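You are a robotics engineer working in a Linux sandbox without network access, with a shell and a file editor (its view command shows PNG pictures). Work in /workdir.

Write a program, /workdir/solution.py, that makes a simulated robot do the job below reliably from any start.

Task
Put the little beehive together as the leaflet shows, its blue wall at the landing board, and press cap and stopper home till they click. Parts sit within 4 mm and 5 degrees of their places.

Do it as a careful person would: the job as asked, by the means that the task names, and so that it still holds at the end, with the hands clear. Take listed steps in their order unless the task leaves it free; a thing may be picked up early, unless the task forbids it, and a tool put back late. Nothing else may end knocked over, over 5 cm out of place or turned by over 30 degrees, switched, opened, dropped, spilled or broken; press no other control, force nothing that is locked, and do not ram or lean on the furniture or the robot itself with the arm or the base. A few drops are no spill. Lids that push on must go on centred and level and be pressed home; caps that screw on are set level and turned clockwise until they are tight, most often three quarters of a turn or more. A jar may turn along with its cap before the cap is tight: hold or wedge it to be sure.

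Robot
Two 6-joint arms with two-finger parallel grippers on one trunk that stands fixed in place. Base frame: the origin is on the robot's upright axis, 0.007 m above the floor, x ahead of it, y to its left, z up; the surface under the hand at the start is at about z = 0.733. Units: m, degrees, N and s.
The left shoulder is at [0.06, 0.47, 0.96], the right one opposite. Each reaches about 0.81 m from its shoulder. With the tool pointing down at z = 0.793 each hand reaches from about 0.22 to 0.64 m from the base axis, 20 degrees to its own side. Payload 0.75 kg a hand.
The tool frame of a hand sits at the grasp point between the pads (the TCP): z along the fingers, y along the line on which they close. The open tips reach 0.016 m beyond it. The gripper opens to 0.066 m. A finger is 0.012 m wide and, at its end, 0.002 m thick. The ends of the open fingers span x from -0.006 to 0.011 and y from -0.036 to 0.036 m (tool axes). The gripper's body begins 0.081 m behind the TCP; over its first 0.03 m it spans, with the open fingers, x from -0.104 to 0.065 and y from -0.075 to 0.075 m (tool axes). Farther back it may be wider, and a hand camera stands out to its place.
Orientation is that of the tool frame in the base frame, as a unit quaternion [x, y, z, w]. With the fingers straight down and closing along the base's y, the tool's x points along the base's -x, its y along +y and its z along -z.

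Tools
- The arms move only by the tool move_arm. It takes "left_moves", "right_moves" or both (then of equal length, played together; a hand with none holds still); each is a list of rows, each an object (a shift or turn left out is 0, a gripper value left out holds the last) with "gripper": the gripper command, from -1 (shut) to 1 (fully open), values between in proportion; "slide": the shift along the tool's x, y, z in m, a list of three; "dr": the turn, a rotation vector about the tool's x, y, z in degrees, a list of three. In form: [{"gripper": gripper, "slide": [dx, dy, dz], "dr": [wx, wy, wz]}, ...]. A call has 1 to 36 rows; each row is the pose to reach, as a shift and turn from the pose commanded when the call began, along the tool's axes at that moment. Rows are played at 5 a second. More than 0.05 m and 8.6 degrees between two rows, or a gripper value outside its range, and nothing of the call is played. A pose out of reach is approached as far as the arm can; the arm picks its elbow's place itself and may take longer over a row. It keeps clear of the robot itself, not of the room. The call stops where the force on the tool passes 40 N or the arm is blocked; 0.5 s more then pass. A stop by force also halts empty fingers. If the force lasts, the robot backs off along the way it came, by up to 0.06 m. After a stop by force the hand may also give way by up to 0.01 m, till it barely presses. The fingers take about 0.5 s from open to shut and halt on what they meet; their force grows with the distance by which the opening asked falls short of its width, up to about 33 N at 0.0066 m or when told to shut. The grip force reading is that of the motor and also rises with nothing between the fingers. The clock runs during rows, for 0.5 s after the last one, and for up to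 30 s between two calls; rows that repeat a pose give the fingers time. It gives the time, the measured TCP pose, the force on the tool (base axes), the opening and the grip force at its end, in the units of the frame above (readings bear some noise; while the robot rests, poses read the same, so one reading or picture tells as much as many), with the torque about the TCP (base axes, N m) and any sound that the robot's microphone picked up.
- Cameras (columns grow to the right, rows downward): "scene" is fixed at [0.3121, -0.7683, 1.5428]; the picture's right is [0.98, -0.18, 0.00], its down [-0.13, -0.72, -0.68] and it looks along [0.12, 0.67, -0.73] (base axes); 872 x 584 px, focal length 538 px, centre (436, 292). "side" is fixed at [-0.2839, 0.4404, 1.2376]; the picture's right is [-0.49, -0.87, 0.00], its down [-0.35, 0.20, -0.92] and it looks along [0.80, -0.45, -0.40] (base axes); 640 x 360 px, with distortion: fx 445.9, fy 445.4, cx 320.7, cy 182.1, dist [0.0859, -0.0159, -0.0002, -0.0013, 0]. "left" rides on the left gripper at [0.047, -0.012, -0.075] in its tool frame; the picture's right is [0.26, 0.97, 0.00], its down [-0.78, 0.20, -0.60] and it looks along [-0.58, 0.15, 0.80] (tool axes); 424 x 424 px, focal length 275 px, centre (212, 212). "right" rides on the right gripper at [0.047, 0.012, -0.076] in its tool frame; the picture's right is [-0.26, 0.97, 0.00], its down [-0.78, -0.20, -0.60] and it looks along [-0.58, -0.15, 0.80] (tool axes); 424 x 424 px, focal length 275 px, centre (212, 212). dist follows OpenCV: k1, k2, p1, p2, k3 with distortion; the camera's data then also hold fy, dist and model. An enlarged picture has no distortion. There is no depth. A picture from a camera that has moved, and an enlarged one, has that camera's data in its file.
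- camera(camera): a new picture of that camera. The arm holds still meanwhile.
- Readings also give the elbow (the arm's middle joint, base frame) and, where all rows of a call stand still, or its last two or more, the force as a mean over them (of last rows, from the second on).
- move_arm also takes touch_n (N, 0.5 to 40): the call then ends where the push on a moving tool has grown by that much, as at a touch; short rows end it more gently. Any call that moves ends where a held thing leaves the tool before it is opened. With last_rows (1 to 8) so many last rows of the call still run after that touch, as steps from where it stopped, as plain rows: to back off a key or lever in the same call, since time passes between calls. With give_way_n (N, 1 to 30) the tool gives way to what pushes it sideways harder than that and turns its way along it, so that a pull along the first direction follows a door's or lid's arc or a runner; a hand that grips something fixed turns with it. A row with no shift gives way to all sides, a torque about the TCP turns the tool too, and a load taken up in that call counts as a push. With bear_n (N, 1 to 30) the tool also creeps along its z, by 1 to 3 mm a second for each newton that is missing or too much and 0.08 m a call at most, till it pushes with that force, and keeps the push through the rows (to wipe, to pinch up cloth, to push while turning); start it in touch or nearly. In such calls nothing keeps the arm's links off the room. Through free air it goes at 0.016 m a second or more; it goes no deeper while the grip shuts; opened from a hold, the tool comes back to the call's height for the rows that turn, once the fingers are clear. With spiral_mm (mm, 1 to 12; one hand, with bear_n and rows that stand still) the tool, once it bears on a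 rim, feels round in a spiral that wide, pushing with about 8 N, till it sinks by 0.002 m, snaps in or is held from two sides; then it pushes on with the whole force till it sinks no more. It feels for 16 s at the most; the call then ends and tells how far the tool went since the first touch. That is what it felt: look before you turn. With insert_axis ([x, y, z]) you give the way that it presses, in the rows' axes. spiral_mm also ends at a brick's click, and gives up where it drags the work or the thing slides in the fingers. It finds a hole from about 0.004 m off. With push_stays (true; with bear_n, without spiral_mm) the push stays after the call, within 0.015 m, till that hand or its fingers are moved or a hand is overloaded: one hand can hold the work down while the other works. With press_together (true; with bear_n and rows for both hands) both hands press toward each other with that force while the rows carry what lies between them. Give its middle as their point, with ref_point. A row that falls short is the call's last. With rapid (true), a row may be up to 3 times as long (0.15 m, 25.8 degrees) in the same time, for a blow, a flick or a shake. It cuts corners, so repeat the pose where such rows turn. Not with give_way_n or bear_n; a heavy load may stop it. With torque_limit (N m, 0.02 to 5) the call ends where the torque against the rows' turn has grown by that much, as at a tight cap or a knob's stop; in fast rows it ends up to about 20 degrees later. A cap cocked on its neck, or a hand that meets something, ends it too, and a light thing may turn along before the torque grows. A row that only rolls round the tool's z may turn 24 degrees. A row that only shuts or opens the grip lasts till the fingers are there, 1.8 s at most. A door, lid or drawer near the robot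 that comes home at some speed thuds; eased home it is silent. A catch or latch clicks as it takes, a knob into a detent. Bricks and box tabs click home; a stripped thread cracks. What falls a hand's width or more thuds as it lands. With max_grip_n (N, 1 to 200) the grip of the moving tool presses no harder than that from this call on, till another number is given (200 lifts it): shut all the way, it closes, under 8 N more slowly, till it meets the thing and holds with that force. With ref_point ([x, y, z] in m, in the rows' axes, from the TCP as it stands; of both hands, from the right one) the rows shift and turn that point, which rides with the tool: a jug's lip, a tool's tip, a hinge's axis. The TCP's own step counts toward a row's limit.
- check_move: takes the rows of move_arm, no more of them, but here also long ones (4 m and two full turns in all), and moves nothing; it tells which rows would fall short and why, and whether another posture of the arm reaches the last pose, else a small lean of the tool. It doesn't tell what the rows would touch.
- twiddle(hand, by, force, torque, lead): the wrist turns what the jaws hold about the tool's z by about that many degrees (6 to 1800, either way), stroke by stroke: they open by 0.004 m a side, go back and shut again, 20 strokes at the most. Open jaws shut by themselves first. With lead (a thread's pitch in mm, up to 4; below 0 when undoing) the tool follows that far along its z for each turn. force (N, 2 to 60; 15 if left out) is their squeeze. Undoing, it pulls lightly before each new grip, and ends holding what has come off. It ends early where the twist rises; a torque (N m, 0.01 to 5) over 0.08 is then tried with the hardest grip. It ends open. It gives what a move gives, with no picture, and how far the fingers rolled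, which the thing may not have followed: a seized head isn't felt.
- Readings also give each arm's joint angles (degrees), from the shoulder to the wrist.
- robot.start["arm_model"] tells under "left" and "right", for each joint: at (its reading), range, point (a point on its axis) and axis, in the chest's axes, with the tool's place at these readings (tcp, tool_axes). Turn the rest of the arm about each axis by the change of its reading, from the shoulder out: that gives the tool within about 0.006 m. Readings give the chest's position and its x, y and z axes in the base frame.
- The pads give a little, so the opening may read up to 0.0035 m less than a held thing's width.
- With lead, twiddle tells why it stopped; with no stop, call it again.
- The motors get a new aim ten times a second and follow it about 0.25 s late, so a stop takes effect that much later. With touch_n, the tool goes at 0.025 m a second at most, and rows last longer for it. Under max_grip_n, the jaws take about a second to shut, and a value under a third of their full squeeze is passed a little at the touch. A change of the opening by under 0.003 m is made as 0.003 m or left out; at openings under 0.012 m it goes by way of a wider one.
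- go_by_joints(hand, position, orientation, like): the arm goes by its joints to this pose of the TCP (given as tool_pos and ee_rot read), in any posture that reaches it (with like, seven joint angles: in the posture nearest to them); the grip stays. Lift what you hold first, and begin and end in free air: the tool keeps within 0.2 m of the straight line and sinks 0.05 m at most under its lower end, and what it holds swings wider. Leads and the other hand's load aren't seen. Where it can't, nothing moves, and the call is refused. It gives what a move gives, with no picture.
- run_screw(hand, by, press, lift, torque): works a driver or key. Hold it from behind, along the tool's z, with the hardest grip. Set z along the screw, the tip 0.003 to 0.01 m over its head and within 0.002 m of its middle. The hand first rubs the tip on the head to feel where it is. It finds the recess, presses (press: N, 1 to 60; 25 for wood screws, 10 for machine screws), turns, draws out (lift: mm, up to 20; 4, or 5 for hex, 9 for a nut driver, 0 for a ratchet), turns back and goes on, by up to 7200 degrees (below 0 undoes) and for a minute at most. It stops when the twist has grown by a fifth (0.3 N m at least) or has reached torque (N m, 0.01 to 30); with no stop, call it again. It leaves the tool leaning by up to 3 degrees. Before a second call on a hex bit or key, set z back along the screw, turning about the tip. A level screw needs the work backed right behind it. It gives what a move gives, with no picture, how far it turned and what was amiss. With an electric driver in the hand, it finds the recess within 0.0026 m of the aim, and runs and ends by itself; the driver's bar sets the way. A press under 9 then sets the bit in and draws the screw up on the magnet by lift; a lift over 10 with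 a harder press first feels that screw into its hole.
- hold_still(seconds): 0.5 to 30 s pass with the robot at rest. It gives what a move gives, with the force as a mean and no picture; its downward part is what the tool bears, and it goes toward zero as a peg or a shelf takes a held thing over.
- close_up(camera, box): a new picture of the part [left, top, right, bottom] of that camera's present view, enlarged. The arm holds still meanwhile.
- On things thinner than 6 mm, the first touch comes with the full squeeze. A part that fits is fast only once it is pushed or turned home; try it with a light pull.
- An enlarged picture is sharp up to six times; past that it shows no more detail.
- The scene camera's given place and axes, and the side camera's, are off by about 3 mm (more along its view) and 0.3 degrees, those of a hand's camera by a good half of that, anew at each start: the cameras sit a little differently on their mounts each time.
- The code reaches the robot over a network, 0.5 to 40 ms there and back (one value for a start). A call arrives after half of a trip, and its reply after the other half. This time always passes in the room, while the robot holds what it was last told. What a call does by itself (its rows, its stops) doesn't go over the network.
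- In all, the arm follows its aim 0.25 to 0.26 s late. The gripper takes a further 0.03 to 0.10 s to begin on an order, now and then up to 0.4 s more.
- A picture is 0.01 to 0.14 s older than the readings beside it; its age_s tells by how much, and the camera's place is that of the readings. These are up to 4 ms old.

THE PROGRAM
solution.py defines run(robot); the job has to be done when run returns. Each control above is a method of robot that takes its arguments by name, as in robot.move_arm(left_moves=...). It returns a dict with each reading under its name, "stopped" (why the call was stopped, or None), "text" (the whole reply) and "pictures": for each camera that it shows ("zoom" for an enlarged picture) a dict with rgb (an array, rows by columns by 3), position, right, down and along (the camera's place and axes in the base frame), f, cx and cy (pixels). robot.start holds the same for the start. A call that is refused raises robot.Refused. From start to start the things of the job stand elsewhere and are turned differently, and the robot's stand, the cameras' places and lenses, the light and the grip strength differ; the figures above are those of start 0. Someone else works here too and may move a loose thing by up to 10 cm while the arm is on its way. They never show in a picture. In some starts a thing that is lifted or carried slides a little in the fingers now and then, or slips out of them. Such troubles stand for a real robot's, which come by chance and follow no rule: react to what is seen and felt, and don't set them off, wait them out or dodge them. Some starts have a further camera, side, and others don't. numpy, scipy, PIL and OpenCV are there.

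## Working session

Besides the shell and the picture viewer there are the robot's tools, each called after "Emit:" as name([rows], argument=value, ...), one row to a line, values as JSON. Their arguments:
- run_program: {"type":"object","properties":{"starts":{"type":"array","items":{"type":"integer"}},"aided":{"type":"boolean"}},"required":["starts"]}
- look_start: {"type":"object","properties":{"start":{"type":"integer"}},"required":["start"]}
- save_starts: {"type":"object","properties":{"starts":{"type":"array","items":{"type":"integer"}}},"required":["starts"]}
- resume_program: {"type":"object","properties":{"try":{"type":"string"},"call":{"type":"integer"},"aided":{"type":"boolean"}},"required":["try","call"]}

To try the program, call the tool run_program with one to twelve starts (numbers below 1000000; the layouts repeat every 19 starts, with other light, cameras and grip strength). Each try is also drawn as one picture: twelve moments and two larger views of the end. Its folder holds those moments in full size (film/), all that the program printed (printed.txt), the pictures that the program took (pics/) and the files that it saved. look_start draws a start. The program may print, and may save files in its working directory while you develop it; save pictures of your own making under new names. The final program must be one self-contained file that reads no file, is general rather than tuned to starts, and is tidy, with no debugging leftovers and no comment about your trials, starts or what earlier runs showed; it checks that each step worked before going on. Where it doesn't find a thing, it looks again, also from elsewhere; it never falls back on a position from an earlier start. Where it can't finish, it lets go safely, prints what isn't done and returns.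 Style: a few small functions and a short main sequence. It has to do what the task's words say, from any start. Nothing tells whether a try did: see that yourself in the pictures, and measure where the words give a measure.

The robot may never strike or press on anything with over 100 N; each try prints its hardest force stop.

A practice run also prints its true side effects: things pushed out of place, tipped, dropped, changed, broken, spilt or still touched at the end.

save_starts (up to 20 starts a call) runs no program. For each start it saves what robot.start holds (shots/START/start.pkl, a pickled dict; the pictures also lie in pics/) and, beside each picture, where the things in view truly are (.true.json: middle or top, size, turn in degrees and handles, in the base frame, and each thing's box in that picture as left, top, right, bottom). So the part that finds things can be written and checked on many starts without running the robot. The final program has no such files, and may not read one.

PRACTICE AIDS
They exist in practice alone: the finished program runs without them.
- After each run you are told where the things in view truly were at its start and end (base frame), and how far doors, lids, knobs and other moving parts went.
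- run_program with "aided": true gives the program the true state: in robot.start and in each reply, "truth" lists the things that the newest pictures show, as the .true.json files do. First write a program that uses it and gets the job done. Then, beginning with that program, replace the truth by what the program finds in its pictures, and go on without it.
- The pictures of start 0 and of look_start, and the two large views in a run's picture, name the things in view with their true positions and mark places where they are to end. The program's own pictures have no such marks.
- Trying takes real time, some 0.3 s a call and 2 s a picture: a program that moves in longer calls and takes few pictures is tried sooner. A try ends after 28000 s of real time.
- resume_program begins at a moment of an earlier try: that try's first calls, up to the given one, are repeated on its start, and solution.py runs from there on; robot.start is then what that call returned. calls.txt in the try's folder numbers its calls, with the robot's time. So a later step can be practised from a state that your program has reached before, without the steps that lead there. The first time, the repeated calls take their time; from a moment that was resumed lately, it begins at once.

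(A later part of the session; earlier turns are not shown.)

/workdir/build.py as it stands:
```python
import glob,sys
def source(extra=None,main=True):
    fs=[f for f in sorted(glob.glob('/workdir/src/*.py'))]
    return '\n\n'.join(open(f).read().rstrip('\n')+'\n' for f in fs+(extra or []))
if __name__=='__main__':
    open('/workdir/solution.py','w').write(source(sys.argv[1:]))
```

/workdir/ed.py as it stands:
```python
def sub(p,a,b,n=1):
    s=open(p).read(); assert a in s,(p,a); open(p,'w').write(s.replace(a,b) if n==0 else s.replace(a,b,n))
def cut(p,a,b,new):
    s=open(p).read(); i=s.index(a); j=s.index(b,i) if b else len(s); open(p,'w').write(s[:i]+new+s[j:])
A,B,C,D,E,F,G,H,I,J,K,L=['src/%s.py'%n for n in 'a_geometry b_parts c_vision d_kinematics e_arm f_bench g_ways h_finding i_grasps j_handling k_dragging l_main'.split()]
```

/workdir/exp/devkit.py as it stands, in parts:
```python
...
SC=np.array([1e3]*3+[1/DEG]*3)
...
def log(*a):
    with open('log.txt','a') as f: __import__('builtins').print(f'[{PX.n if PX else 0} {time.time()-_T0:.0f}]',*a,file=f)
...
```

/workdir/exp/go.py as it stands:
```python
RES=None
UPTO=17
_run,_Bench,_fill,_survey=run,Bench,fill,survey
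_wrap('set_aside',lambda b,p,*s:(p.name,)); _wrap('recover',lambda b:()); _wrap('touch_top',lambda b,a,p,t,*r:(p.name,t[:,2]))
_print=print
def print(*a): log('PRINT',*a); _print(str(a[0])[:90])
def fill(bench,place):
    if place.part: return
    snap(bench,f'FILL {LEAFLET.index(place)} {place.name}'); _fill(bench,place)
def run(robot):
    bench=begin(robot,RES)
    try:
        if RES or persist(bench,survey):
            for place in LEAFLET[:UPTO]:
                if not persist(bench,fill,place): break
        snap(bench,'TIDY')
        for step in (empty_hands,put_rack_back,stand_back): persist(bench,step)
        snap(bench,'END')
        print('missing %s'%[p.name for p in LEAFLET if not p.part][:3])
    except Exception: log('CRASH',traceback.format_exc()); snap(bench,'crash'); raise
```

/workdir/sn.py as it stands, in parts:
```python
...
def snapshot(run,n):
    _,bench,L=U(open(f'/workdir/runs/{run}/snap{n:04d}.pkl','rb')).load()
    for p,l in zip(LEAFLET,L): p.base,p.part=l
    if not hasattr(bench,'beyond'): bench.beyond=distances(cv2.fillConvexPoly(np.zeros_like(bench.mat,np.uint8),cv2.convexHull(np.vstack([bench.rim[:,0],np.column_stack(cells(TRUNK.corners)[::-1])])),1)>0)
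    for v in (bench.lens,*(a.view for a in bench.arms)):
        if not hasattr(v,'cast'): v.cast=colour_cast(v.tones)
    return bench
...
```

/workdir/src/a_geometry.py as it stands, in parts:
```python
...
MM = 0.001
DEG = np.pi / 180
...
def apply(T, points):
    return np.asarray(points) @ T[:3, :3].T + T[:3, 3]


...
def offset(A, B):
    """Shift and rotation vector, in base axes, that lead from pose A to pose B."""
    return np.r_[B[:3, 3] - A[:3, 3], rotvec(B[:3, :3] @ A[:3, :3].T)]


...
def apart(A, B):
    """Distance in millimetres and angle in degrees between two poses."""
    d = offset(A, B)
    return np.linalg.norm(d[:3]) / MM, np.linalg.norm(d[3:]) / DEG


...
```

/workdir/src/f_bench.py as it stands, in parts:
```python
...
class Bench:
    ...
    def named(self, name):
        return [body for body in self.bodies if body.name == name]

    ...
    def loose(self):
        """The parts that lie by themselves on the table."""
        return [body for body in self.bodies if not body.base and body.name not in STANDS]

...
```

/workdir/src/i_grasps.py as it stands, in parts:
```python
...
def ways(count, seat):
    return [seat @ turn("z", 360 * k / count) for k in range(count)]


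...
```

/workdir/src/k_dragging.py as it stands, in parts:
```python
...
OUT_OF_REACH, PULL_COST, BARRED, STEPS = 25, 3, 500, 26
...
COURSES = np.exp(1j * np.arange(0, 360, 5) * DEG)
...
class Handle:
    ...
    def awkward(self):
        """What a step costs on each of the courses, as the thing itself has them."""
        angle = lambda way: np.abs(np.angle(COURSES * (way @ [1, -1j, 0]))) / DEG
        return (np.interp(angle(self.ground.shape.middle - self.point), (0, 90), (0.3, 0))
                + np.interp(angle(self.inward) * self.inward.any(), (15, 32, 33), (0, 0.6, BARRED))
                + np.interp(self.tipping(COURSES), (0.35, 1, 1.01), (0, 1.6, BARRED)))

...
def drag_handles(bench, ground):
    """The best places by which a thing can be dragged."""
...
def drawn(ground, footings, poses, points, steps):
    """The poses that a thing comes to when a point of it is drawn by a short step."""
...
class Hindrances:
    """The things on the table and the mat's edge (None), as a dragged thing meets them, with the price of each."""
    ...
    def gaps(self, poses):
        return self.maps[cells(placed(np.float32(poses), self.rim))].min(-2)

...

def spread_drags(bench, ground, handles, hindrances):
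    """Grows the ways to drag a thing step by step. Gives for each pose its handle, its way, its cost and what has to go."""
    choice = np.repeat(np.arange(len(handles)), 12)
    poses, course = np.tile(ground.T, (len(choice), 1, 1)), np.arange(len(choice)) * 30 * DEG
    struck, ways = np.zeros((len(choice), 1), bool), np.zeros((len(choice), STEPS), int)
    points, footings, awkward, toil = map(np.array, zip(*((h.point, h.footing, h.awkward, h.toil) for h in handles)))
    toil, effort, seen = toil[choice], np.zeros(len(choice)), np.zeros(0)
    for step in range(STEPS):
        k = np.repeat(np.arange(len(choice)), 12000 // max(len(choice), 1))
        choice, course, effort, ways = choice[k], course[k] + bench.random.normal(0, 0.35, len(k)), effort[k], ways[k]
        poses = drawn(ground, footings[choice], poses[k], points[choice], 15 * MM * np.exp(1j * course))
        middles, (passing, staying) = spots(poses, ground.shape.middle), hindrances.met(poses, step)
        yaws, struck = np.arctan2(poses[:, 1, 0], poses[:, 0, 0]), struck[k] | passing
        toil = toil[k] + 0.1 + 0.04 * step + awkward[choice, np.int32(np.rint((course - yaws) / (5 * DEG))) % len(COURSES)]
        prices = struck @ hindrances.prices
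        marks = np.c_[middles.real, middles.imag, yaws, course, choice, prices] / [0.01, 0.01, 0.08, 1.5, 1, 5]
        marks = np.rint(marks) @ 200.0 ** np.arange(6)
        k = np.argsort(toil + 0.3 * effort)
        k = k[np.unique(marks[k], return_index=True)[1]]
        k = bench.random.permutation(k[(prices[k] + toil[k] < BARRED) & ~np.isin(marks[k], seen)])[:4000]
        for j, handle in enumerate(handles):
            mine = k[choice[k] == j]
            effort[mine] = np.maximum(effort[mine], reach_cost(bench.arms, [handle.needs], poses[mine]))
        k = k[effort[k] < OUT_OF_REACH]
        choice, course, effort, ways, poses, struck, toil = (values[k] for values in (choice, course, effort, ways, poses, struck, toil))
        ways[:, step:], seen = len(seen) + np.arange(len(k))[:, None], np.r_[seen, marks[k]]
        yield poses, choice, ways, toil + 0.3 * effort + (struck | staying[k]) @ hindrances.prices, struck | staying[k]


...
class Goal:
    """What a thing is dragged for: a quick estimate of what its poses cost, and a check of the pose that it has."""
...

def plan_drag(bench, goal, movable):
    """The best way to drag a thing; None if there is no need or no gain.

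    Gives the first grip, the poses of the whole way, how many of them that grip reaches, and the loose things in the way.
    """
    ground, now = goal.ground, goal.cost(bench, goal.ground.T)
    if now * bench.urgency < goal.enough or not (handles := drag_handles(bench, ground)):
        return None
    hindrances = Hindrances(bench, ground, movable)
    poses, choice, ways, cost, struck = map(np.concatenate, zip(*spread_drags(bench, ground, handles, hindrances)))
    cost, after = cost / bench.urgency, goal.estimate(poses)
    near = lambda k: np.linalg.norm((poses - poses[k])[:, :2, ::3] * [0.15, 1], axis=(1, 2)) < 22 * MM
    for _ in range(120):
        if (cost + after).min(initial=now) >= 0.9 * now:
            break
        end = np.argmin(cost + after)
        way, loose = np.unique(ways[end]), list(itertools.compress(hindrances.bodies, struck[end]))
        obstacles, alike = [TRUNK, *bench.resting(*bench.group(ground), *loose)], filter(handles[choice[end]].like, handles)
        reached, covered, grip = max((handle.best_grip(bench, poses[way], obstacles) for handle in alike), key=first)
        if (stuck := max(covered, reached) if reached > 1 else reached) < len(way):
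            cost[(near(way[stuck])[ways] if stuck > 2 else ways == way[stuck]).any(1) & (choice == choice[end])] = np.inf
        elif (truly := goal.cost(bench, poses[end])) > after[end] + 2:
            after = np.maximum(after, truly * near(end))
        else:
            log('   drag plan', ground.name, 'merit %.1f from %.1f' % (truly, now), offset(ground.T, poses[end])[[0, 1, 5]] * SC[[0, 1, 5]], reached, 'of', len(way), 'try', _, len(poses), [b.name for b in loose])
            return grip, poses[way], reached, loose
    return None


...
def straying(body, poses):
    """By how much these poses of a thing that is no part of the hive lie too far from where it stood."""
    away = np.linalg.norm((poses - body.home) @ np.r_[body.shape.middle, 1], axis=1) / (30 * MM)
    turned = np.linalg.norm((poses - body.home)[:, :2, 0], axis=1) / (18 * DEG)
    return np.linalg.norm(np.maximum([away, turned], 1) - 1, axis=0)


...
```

```bash
cd /workdir && cat > /tmp/e.py <<'E'
from sn import *
import subprocess,time
def cost1(r,poses): return np.interp(straying(r, poses), (0, 0.3, 20), (0, 25, 300))
def cost2(r,poses): return 3*np.maximum(np.linalg.norm((poses - r.home)[:, :2, 0], axis=1)/DEG-12,0)
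for run in ('042_start147',):
    n=int(subprocess.getoutput(f'grep "SNAP TIDY" /workdir/runs/{run}/log.txt').split()[0][1:])
    for seq in ((cost1,cost2,cost1),(cost2,cost1)):
        b=snapshot(run,n); r=b.named('wall rack')[0]
        print([(h.arm.side,*map(int,np.rint(h.point*1e3)),round(float(h.costs.min()),1)) for h in drag_handles(b,r)])
        for f in seq:
          goal=Goal(r, lambda poses: f(r,poses), 24)
          for i in range(6):
            p=plan_drag(b,goal,b.loose())
            if not p: break
            h=p[0][0]; print('      ',h.arm.side,h.point*1e3,p[0][2],h.footing)
            r.T=p[1][p[2]-1]
          print('   end',np.linalg.norm(r.middle-apply(r.home,r.shape.middle))*1e3,apart(r.T,r.home)[1])
E
export OMP_NUM_THREADS=1 OPENBLAS_NUM_THREADS=1; PYTHONPATH=$PYTHONPATH:/workdir python3 /tmp/e.py
```

```text
[('left', -78, -75, 25, 0.4), ('left', -118, -19, 8, 0.7), ('left', -78, 25, 25, 0.9), ('left', -118, 37, 8, 1.0), ('right', -70, -116, 8, 1.7), ('right', -78, -75, 25, 1.8), ('left', -70, -116, 8, 2.4), ('right', 0, -116, 8, 4.0), ('right', -40, -99, 11, 11.5)]
   drag plan wall rack merit 51.4 from 73.3 [22.9 43.4 -5.3] 4 of 4 try 0 8486 []
       left [-78. -75.  25.] 0 0.22499999999999998
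   end 88.24450870720793 36.9702424649892
   end 88.24450870720793 36.9702424649892
   end 88.24450870720794 36.97024246498919
[('left', -78, -75, 25, 0.4), ('left', -118, -19, 8, 0.7), ('left', -78, 25, 25, 0.9), ('left', -118, 37, 8, 1.0), ('right', -70, -116, 8, 1.7), ('right', -78, -75, 25, 1.8), ('left', -70, -116, 8, 2.4), ('right', 0, -116, 8, 4.0), ('right', -40, -99, 11, 11.5)]
   drag plan wall rack merit 73.0 from 87.9 [22.9 43.4 -5.3] 4 of 4 try 15 8486 []
       left [-78. -75.  25.] 0 0.22499999999999998
   end 88.24450870720793 36.9702424649892
   end 88.24450870720793 36.9702424649892
```

```bash
cd /workdir && cp src/k_dragging.py /tmp/k_before_switch.py && cat > /tmp/ed1.py <<'E'
from ed import *
sub(K,'''        poses = drawn(ground, footings[choice], poses[k], points[choice], 15 * MM * np.exp(1j * course))
''','''        anew = bench.random.random(len(k)) < regrip * (step > 1)
        choice[anew], course[anew] = bench.random.integers(len(handles), size=anew.sum()), bench.random.uniform(0, 2 * np.pi, anew.sum())
        poses = drawn(ground, footings[choice], poses[k], points[choice], 15 * MM * np.exp(1j * course))
''')
sub(K,"toil = toil[k] + 0.1 + 0.04 * step + awkward[choice, np.int32(np.rint((course - yaws) / (5 * DEG))) % len(COURSES)]",
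"toil = toil[k] + 0.1 + 0.04 * step + 2 * PULL_COST * anew\n        toil += awkward[choice, np.int32(np.rint((course - yaws) / (5 * DEG))) % len(COURSES)]")
sub(K,"def spread_drags(bench, ground, handles, hindrances):","def spread_drags(bench, ground, handles, hindrances, regrip):")
sub(K,"zip(*spread_drags(bench, ground, handles, hindrances)))","zip(*spread_drags(bench, ground, handles, hindrances, regrip)))\n    choice = choice[ways[:, 0]]")
sub(K,"def plan_drag(bench, goal, movable):","def plan_drag(bench, goal, movable, regrip=0.0):")
E
PYTHONPATH=$PYTHONPATH:/workdir python3 /tmp/ed1.py && python3 build.py exp/devkit.py exp/go.py; cat > /tmp/e.py <<'E'
from sn import *
import subprocess,time
def cost1(r,poses): return np.interp(straying(r, poses), (0, 0.3, 20), (0, 25, 300))
for run in ('042_start147',):
    n=int(subprocess.getoutput(f'grep "SNAP TIDY" /workdir/runs/{run}/log.txt').split()[0][1:])
    for rg in (0.03,0.1):
          b=snapshot(run,n); r=b.named('wall rack')[0]
          goal=Goal(r, lambda poses: cost1(r,poses), 24)
          for i in range(8):
            p=plan_drag(b,goal,b.loose(),rg)
            if not p: break
            h=p[0][0]; print('      ',h.arm.side,h.point*1e3,p[0][2],h.footing,offset(r.T,p[1][p[2]-1])*SC)
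            r.T=p[1][p[2]-1]
          print('   end',np.linalg.norm(r.middle-apply(r.home,r.shape.middle))*1e3,apart(r.T,r.home)[1])
          H=Hindrances(b,r,[]); print([x and x.name for x in H.bodies],H.gaps(r.T),H.gaps(r.home))
E
export OMP_NUM_THREADS=1 OPENBLAS_NUM_THREADS=1; PYTHONPATH=$PYTHONPATH:/workdir python3 /tmp/e.py
```

```text
   drag plan wall rack merit 51.4 from 73.3 [23.4 43.3 -5.3] 4 of 4 try 5 29322 []
       left [-78. -75.  25.] 0 0.22499999999999998 [23.4 43.3  0.   0.   0.  -5.3]
   end 88.31665320916208 36.96673576892894
[None, 'floor', 'holder', 'frame rack'] [14 99 99  8] [28 99 99 26]
   drag plan wall rack merit 51.4 from 73.3 [22.4 43.5 -5.3] 4 of 4 try 6 38614 []
       left [-78. -75.  25.] 0 0.22499999999999998 [22.4 43.5  0.   0.   0.  -5.3]
   end 88.19692823860767 36.9696870537047
[None, 'floor', 'holder', 'frame rack'] [14 99 99  8] [28 99 99 26]
```

```bash
cd /workdir && cp /tmp/k_before_switch.py src/k_dragging.py && ./mk 2 5
```

```text
missing []
missing []
```

Emit:
run_program(starts=[164,165,166,167,168,169,170])

```text
start 164: the program ran to its end; ended at 1093 s after 1316 calls; force stops 0; side effects: none; picture: runs/046_start164/film.png
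truly, at the start (base frame, m): hive floor middle [0.474, -0.154, 0.799], turned -85.0 degrees; blue front wall middle [0.526, 0.146, 0.79], turned -74.0 degrees; white back wall middle [0.574, 0.16, 0.79], turned -74.0 degrees; end wall middle [0.482, 0.133, 0.79], turned -74.0 degrees; end wall middle [0.442, 0.122, 0.79], turned -74.0 degrees; yellow entrance slide middle [0.447, -0.345, 0.734], turned -59.0 degrees; green vent slide middle [0.33, -0.078, 0.734], turned -67.0 degrees; comb frame middle [0.313, 0.242, 0.78], turned -103.0 degrees; comb frame middle [0.303, 0.199, 0.78], turned -103.0 degrees; comb frame middle [0.293, 0.156, 0.78], turned -103.0 degrees; comb frame middle [0.283, 0.113, 0.78], turned -103.0 degrees; black feeder middle [0.272, 0.067, 0.78], turned -103.0 degrees; sugar slab middle [0.262, 0.022, 0.775], turned -103.0 degrees; crown board middle [0.237, -0.432, 0.743], turned -93.0 degrees; queen cage middle [0.276, -0.283, 0.766], turned 40.0 degrees; hive roof middle [0.496, -0.546, 0.765], turned 12.0 degrees
truly, at the end (base frame, m): hive floor middle [0.474, -0.154, 0.799], turned -85.0 degrees; blue front wall middle [0.425, -0.157, 0.814], turned -85.0 degrees; white back wall middle [0.55, -0.147, 0.814], turned 95.0 degrees; end wall middle [0.479, -0.051, 0.814], turned -175.0 degrees; end wall middle [0.495, -0.253, 0.814], turned -175.0 degrees; yellow entrance slide middle [0.41, -0.159, 0.801], turned -85.0 degrees; green vent slide middle [0.565, -0.145, 0.801], turned 95.0 degrees; comb frame middle [0.481, -0.083, 0.814], turned -85.0 degrees; comb frame middle [0.491, -0.187, 0.814], turned -86.0 degrees; comb frame middle [0.486, -0.116, 0.814], turned -85.0 degrees; comb frame middle [0.488, -0.152, 0.814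], turned -86.0 degrees; black feeder middle [0.493, -0.222, 0.814], turned -86.0 degrees; sugar slab middle [0.493, -0.223, 0.813], turned -86.0 degrees; crown board middle [0.488, -0.153, 0.868], turned -85.0 degrees; queen cage middle [0.488, -0.135, 0.844], turned 90.0 degrees; hive roof middle [0.488, -0.151, 0.888], turned 95.0 degrees
the frame has shifted in the fingers
missing []

start 165: the program ran to its end; ended at 1336 s after 1632 calls; force stops 0; side effects: none; picture: runs/046_start165/film.png
truly, at the start (base frame, m): hive floor middle [0.605, -0.05, 0.803], turned 110.0 degrees; blue front wall middle [0.563, 0.238, 0.794], turned -84.0 degrees; white back wall middle [0.612, 0.243, 0.794], turned -84.0 degrees; end wall middle [0.517, 0.233, 0.794], turned -84.0 degrees; end wall middle [0.475, 0.228, 0.794], turned -84.0 degrees; yellow entrance slide middle [0.43, -0.015, 0.739], turned -170.0 degrees; green vent slide middle [0.357, -0.214, 0.739], turned 95.0 degrees; comb frame middle [0.349, 0.307, 0.784], turned -82.0 degrees; comb frame middle [0.356, 0.263, 0.784], turned -82.0 degrees; comb frame middle [0.362, 0.22, 0.784], turned -82.0 degrees; comb frame middle [0.368, 0.176, 0.784], turned -82.0 degrees; black feeder middle [0.374, 0.414, 0.778], turned 147.0 degrees; sugar slab middle [0.382, 0.084, 0.78], turned -82.0 degrees; crown board middle [0.429, -0.385, 0.747], turned -96.0 degrees; queen cage middle [0.594, -0.261, 0.771], turned -78.0 degrees; hive roof middle [0.643, -0.444, 0.77], turned 95.0 degrees
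truly, at the end (base frame, m): hive floor middle [0.499, -0.232, 0.803], turned 84.0 degrees; blue front wall middle [0.548, -0.237, 0.818], turned 84.0 degrees; white back wall middle [0.423, -0.225, 0.818], turned -96.0 degrees; end wall middle [0.476, -0.331, 0.818], turned -5.0 degrees; end wall middle [0.496, -0.13, 0.818], turned 174.0 degrees; yellow entrance slide middle [0.563, -0.239, 0.806], turned 84.0 degrees; green vent slide middle [0.409, -0.224, 0.806], turned -96.0 degrees; comb frame middle [0.487, -0.231, 0.818], turned -96.0 degrees; comb frame middle [0.481, -0.265, 0.818], turned 84.0 degrees; comb frame middle [0.49, -0.196, 0.818], turned 84.0 degrees; comb frame middle [0.48, -0.3, 0.818], turned -96.0 degrees; black feeder middle [0.493, -0.162, 0.818], turned 84.0 degrees; sugar slab middle [0.495, -0.161, 0.818], turned -95.0 degrees; crown board middle [0.485, -0.231, 0.872], turned 84.0 degrees; queen cage middle [0.483, -0.248, 0.849], turned -39.0 degrees; hive roof middle [0.486, -0.231, 0.893], turned 84.0 degrees
the yellow slide is out of reach
the frame is not where it was
missing []

start 166: the program ran to its end; ended at 1420 s after 1596 calls; force stops 0; side effects: none; picture: runs/046_start166/film.png
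truly, at the start (base frame, m): hive floor middle [0.691, -0.15, 0.809], turned 179.0 degrees; blue front wall middle [0.732, 0.138, 0.8], turned -89.0 degrees; white back wall middle [0.782, 0.139, 0.8], turned -89.0 degrees; end wall middle [0.686, 0.138, 0.8], turned -89.0 degrees; end wall middle [0.644, 0.137, 0.8], turned -89.0 degrees; yellow entrance slide middle [0.575, -0.33, 0.744], turned 131.0 degrees; green vent slide middle [0.509, -0.107, 0.75], turned -100.0 degrees; comb frame middle [0.55, 0.292, 0.79], turned -102.0 degrees; comb frame middle [0.542, 0.249, 0.79], turned -102.0 degrees; comb frame middle [0.533, 0.206, 0.79], turned -102.0 degrees; comb frame middle [0.524, 0.163, 0.79], turned -102.0 degrees; black feeder middle [0.515, 0.117, 0.79], turned -102.0 degrees; sugar slab middle [0.506, 0.072, 0.785], turned -102.0 degrees; crown board middle [0.492, -0.545, 0.753], turned 98.0 degrees; queen cage middle [0.498, -0.199, 0.776], turned 1.0 degrees; hive roof middle [0.718, -0.456, 0.775], turned -96.0 degrees
truly, at the end (base frame, m): hive floor middle [0.538, -0.311, 0.809], turned -119.0 degrees; blue front wall middle [0.495, -0.287, 0.824], turned -119.0 degrees; white back wall middle [0.604, -0.348, 0.824], turned 61.0 degrees; end wall middle [0.6, -0.229, 0.824], turned 151.0 degrees; end wall middle [0.499, -0.405, 0.824], turned -29.0 degrees; yellow entrance slide middle [0.482, -0.28, 0.811], turned -119.0 degrees; green vent slide middle [0.617, -0.355, 0.811], turned 61.0 degrees; comb frame middle [0.583, -0.256, 0.824], turned 61.0 degrees; comb frame middle [0.533, -0.348, 0.824], turned -119.0 degrees; comb frame middle [0.566, -0.287, 0.824], turned 61.0 degrees; comb frame middle [0.549, -0.318, 0.824], turned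 -119.0 degrees; black feeder middle [0.516, -0.379, 0.824], turned -119.0 degrees; sugar slab middle [0.517, -0.378, 0.823], turned -119.0 degrees; crown board middle [0.549, -0.318, 0.878], turned -119.0 degrees; queen cage middle [0.557, -0.303, 0.854], turned -43.0 degrees; hive roof middle [0.551, -0.317, 0.898], turned 61.0 degrees
missing []

start 167: the program ran to its end; ended at 402 s after 569 calls; force stops 0; side effects: none; picture: runs/046_start167/film.png
truly, at the start (base frame, m): hive floor middle [0.428, -0.224, 0.799], turned -105.0 degrees; blue front wall middle [0.523, 0.036, 0.79], turned -120.0 degrees; white back wall middle [0.567, 0.011, 0.79], turned -120.0 degrees; end wall middle [0.483, 0.058, 0.79], turned -120.0 degrees; end wall middle [0.446, 0.079, 0.79], turned -120.0 degrees; yellow entrance slide middle [0.187, -0.079, 0.734], turned -57.0 degrees; green vent slide middle [0.374, -0.459, 0.734], turned 89.0 degrees; comb frame middle [0.344, 0.193, 0.78], turned -104.0 degrees; comb frame middle [0.334, 0.151, 0.78], turned -104.0 degrees; comb frame middle [0.323, 0.108, 0.78], turned -104.0 degrees; comb frame middle [0.313, 0.065, 0.78], turned -104.0 degrees; black feeder middle [0.301, 0.02, 0.78], turned -104.0 degrees; sugar slab middle [0.29, -0.025, 0.775], turned -104.0 degrees; crown board middle [0.166, -0.518, 0.743], turned -103.0 degrees; queen cage middle [0.442, -0.399, 0.766], turned -74.0 degrees; hive roof middle [0.387, -0.621, 0.765], turned -14.0 degrees
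truly, at the end (base frame, m): hive floor middle [0.418, -0.265, 0.799], turned -112.0 degrees; blue front wall middle [0.372, -0.246, 0.814], turned -112.0 degrees; white back wall middle [0.49, -0.292, 0.814], turned 69.0 degrees; end wall middle [0.468, -0.176, 0.814], turned 158.0 degrees; end wall middle [0.393, -0.364, 0.814], turned 158.0 degrees; yellow entrance slide middle [0.187, -0.079, 0.734], turned -57.0 degrees; green vent slide middle [0.374, -0.459, 0.734], turned 89.0 degrees; comb frame middle [0.344, 0.193, 0.78], turned -104.0 degrees; comb frame middle [0.334, 0.151, 0.78], turned -104.0 degrees; comb frame middle [0.323, 0.108, 0.78], turned -104.0 degrees; comb frame middle [0.313, 0.065, 0.78], turned -104.0 degrees; black feeder middle [0.301, 0.02, 0.78], turned -104.0 degrees; sugar slab middle [0.29, -0.025, 0.775], turned -104.0 degrees; crown board middle [0.166, -0.518, 0.743], turned -103.0 degrees; queen cage middle [0.514, -0.456, 0.766], turned -72.0 degrees; hive roof middle [0.387, -0.621, 0.765], turned -14.0 degrees
the yellow slide is out of reach
the yellow slide is out of reach
the yellow slide is out of reach
the yellow slide is out of reach
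the yellow slide is out of reach
the yellow slide is out of reach
the yellow slide is out of reach
the yellow slide is out of reach
the yellow slide is out of reach
the yellow slide is out of reach
missing ['yellow slide', 'green slide', 'feeder']

start 168: the program ran to its end; ended at 1219 s after 1435 calls; force stops 0; side effects: none; picture: runs/046_start168/film.png
truly, at the start (base frame, m): hive floor middle [0.546, -0.136, 0.8], turned -78.0 degrees; blue front wall middle [0.542, 0.175, 0.791], turned -86.0 degrees; white back wall middle [0.591, 0.179, 0.791], turned -86.0 degrees; end wall middle [0.496, 0.172, 0.791], turned -86.0 degrees; end wall middle [0.454, 0.168, 0.791], turned -86.0 degrees; yellow entrance slide middle [0.383, -0.053, 0.735], turned 112.0 degrees; green vent slide middle [0.395, -0.186, 0.735], turned 39.0 degrees; comb frame middle [0.355, 0.314, 0.781], turned -99.0 degrees; comb frame middle [0.348, 0.271, 0.781], turned -99.0 degrees; comb frame middle [0.341, 0.227, 0.781], turned -99.0 degrees; comb frame middle [0.334, 0.184, 0.781], turned -99.0 degrees; black feeder middle [0.326, 0.138, 0.781], turned -99.0 degrees; sugar slab middle [0.319, 0.092, 0.776], turned -99.0 degrees; crown board middle [0.29, -0.416, 0.744], turned -82.0 degrees; queen cage middle [0.384, 0.026, 0.767], turned -8.0 degrees; hive roof middle [0.496, -0.447, 0.766], turned -82.0 degrees
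truly, at the end (base frame, m): hive floor middle [0.431, -0.216, 0.8], turned -115.0 degrees; blue front wall middle [0.387, -0.195, 0.815], turned -115.0 degrees; white back wall middle [0.501, -0.248, 0.815], turned 65.0 degrees; end wall middle [0.487, -0.13, 0.815], turned 155.0 degrees; end wall middle [0.401, -0.313, 0.815], turned -25.0 degrees; yellow entrance slide middle [0.374, -0.188, 0.802], turned -115.0 degrees; green vent slide middle [0.514, -0.254, 0.802], turned 65.0 degrees; comb frame middle [0.474, -0.158, 0.815], turned -115.0 degrees; comb frame middle [0.428, -0.252, 0.815], turned 65.0 degrees; comb frame middle [0.458, -0.189, 0.815], turned -115.0 degrees; comb frame middle [0.442, -0.221, 0.815], turned -115.0 degrees; black feeder middle [0.414, -0.284, 0.815], turned -115.0 degrees; sugar slab middle [0.415, -0.283, 0.814], turned 65.0 degrees; crown board middle [0.443, -0.223, 0.869], turned -115.0 degrees; queen cage middle [0.449, -0.207, 0.845], turned -18.0 degrees; hive roof middle [0.445, -0.221, 0.889], turned 65.0 degrees
the roof is not where it was
missing []

start 169: the program ran to its end; ended at 1200 s after 1477 calls; force stops 1, the hardest at 41 N; side effects: none; picture: runs/046_start169/film.png
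truly, at the start (base frame, m): hive floor middle [0.521, -0.114, 0.8], turned 96.0 degrees; blue front wall middle [0.535, 0.193, 0.791], turned -106.0 degrees; white back wall middle [0.583, 0.179, 0.791], turned -106.0 degrees; end wall middle [0.491, 0.206, 0.791], turned -106.0 degrees; end wall middle [0.451, 0.218, 0.791], turned -106.0 degrees; yellow entrance slide middle [0.276, 0.047, 0.735], turned 98.0 degrees; green vent slide middle [0.389, -0.161, 0.735], turned 15.0 degrees; comb frame middle [0.302, 0.338, 0.781], turned -90.0 degrees; comb frame middle [0.302, 0.294, 0.781], turned -90.0 degrees; comb frame middle [0.303, 0.25, 0.781], turned -90.0 degrees; comb frame middle [0.303, 0.206, 0.781], turned -90.0 degrees; black feeder middle [0.303, 0.159, 0.781], turned -90.0 degrees; sugar slab middle [0.303, 0.113, 0.776], turned -90.0 degrees; crown board middle [0.423, -0.419, 0.744], turned -92.0 degrees; queen cage middle [0.316, -0.167, 0.773], turned -87.0 degrees; hive roof middle [0.633, -0.423, 0.766], turned -177.0 degrees
truly, at the end (base frame, m): hive floor middle [0.448, -0.201, 0.8], turned 82.0 degrees; blue front wall middle [0.496, -0.209, 0.815], turned 82.0 degrees; white back wall middle [0.372, -0.192, 0.815], turned -98.0 degrees; end wall middle [0.42, -0.299, 0.815], turned -8.0 degrees; end wall middle [0.447, -0.1, 0.815], turned 172.0 degrees; yellow entrance slide middle [0.511, -0.211, 0.802], turned 82.0 degrees; green vent slide middle [0.357, -0.19, 0.802], turned -98.0 degrees; comb frame middle [0.44, -0.166, 0.815], turned 82.0 degrees; comb frame middle [0.433, -0.2, 0.815], turned -98.0 degrees; comb frame middle [0.429, -0.235, 0.815], turned 82.0 degrees; comb frame middle [0.425, -0.269, 0.815], turned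 82.0 degrees; black feeder middle [0.444, -0.131, 0.815], turned -98.0 degrees; sugar slab middle [0.446, -0.133, 0.814], turned -98.0 degrees; crown board middle [0.435, -0.2, 0.869], turned 82.0 degrees; queen cage middle [0.433, -0.217, 0.845], turned 141.0 degrees; hive roof middle [0.435, -0.2, 0.889], turned -98.0 degrees
stopped in row 3 (right hand): the force on the tool passed its limit at 41 N (the reading
missing []

start 170: the program ran to its end; ended at 924 s after 846 calls; force stops 1, the hardest at 40 N; side effects: mh back is still touched; mh end1 is still touched; picture: runs/046_start170/film.png
truly, at the start (base frame, m): hive floor middle [0.546, -0.104, 0.807], turned -125.0 degrees; blue front wall middle [0.785, 0.129, 0.798], turned -115.0 degrees; white back wall middle [0.83, 0.108, 0.798], turned -115.0 degrees; end wall middle [0.743, 0.148, 0.798], turned -115.0 degrees; end wall middle [0.705, 0.166, 0.798], turned -115.0 degrees; yellow entrance slide middle [0.436, 0.137, 0.758], turned -15.0 degrees; green vent slide middle [0.509, 0.114, 0.743], turned -2.0 degrees; comb frame middle [0.675, 0.366, 0.788], turned -125.0 degrees; comb frame middle [0.649, 0.33, 0.788], turned -125.0 degrees; comb frame middle [0.624, 0.294, 0.788], turned -125.0 degrees; comb frame middle [0.599, 0.258, 0.788], turned -125.0 degrees; black feeder middle [0.571, 0.22, 0.788], turned -125.0 degrees; sugar slab middle [0.545, 0.182, 0.783], turned -125.0 degrees; crown board middle [0.229, -0.237, 0.751], turned -113.0 degrees; queen cage middle [0.395, 0.098, 0.774], turned -177.0 degrees; hive roof middle [0.397, -0.457, 0.773], turned -148.0 degrees
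truly, at the end (base frame, m): hive floor middle [0.433, -0.193, 0.807], turned -170.0 degrees; blue front wall middle [0.689, 0.029, 0.798], turned -55.0 degrees; white back wall middle [0.443, 0.299, 1.029], turned -23.0 degrees; end wall middle [0.653, 0.004, 0.798], turned -55.0 degrees; end wall middle [0.502, 0.294, 1.011], turned -23.0 degrees; yellow entrance slide middle [0.436, 0.137, 0.758], turned -15.0 degrees; green vent slide middle [0.509, 0.114, 0.743], turned -2.0 degrees; comb frame middle [0.675, 0.366, 0.788], turned -125.0 degrees; comb frame middle [0.649, 0.33, 0.788], turned -125.0 degrees; comb frame middle [0.624, 0.294, 0.788], turned -125.0 degrees; comb frame middle [0.599, 0.258, 0.788], turned -125.0 degrees; black feeder middle [0.571, 0.22, 0.788], turned -125.0 degrees; sugar slab middle [0.545, 0.182, 0.783], turned -125.0 degrees; crown board middle [0.229, -0.237, 0.751], turned -113.0 degrees; queen cage middle [0.395, 0.098, 0.774], turned -177.0 degrees; hive roof middle [0.397, -0.457, 0.773], turned -148.0 degrees
stopped in row 7 (left hand): the held thing left the tool; the commanded pose is now the 
the fingers missed the white wall
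the fingers missed the white wall
the white wall is not where it was
the white wall is not where it was
the white wall has shifted in the fingers
the white wall has shifted in the fingers
the white wall has shifted in the fingers
the white wall has shifted in the fingers
the white wall has shifted in the fingers
the white wall has shifted in the fingers
the white wall is not where it was
the white wall is not where it was
the white wall has shifted in the fingers
the white wall is not where it was
the white wall is not where it was
the white wall is not where it was
the white wall is not where it was
the white wall is not where it was
the white wall is not where it was
the fingers do not get round the end wall
stopped in row 15 (left hand): the force on the tool passed its limit at 40 N (the reading
the white wall has shifted in the fingers
the white wall is not where it was
the white wall is not where it was
the white wall has shifted in the fingers
missing ['white wall', 'blue wall', 'end wall']
```

```bash
cd /workdir && wc -l src/*.py && ./sm 046
```

```text
   188 src/a_geometry.py
   123 src/b_parts.py
   226 src/c_vision.py
   139 src/d_kinematics.py
   225 src/e_arm.py
   237 src/f_bench.py
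    81 src/g_ways.py
   375 src/h_finding.py
   242 src/i_grasps.py
   284 src/j_handling.py
   511 src/k_dragging.py
    81 src/l_main.py
  2712 total
164 0:ppmd 1:ppmd 2:ppmd 3:ppmd 4:pppmd 5:pppmd 6:pmd 7:pmd 8:ppmddd 9:ppmd 10:ppmmddd 11:p! 11:md 12:pmd 13:pmd 14:pmmd 15:pmd 16:pmd tidy:
165 0:ApApApApAppDppmd 1:ppmd 2:ppmd 3:ppmmd 4:! 4:ApAppDpppmmd 5:pppmd 6:ppmd 7:pmd 8:ppmd 9:ppmd 10:ppmd 11:! 11:ppmd 12:pmd 13:pmd 14:pmd 15:pmd 16:pmd tidy:
166 0:ApDApApApAppDpDppmd 1:ppmd 2:ppmmd 3:ppmd 4:pppmd 5:pppmd 6:ppmd 7:ppmd 8:ppmd 9:ppmd 10:ppmd 11:ppmd 12:pmd 13:pmd 14:pmd 15:pmd 16:pmd tidy:pD
167 0:pppmmd 1:pmd 2:pmmd 3:pmmd 4:! 4:! 4:! 4:! 4:! 4:! 4:AppD! 4:! 4:! 4:! tidy:
168 0:ApApAp! 0:AppDppmd 1:ppmd 2:ppmd 3:ppmd 4:pppmd 5:pppmd 6:ppmd 7:pmd 8:ppmd 9:ppmd 10:ppmd 11:ppmd 12:pmd 13:pmd 14:pmd 15:pmd 16:pmd tidy:
169 0:ApAppDppmd 1:ppmd 2:ppmd 3:ppmd 4:ppmd 5:pppmddF!F 5:md 6:ppmd 7:pmd 8:ppmd 9:ppmd 10:ppmd 11:ppmd 12:pmmd 13:pmd 14:pmd 15:pmd 16:pmd tidy:
170 0:pDpDpDpDp! 0:p! 0:p! 0:pp! 0:p!! 0:p! 0:p!!! tidy:Ap!!Ap!!!!!!!!p(thud)!F!F!!!!pD
```

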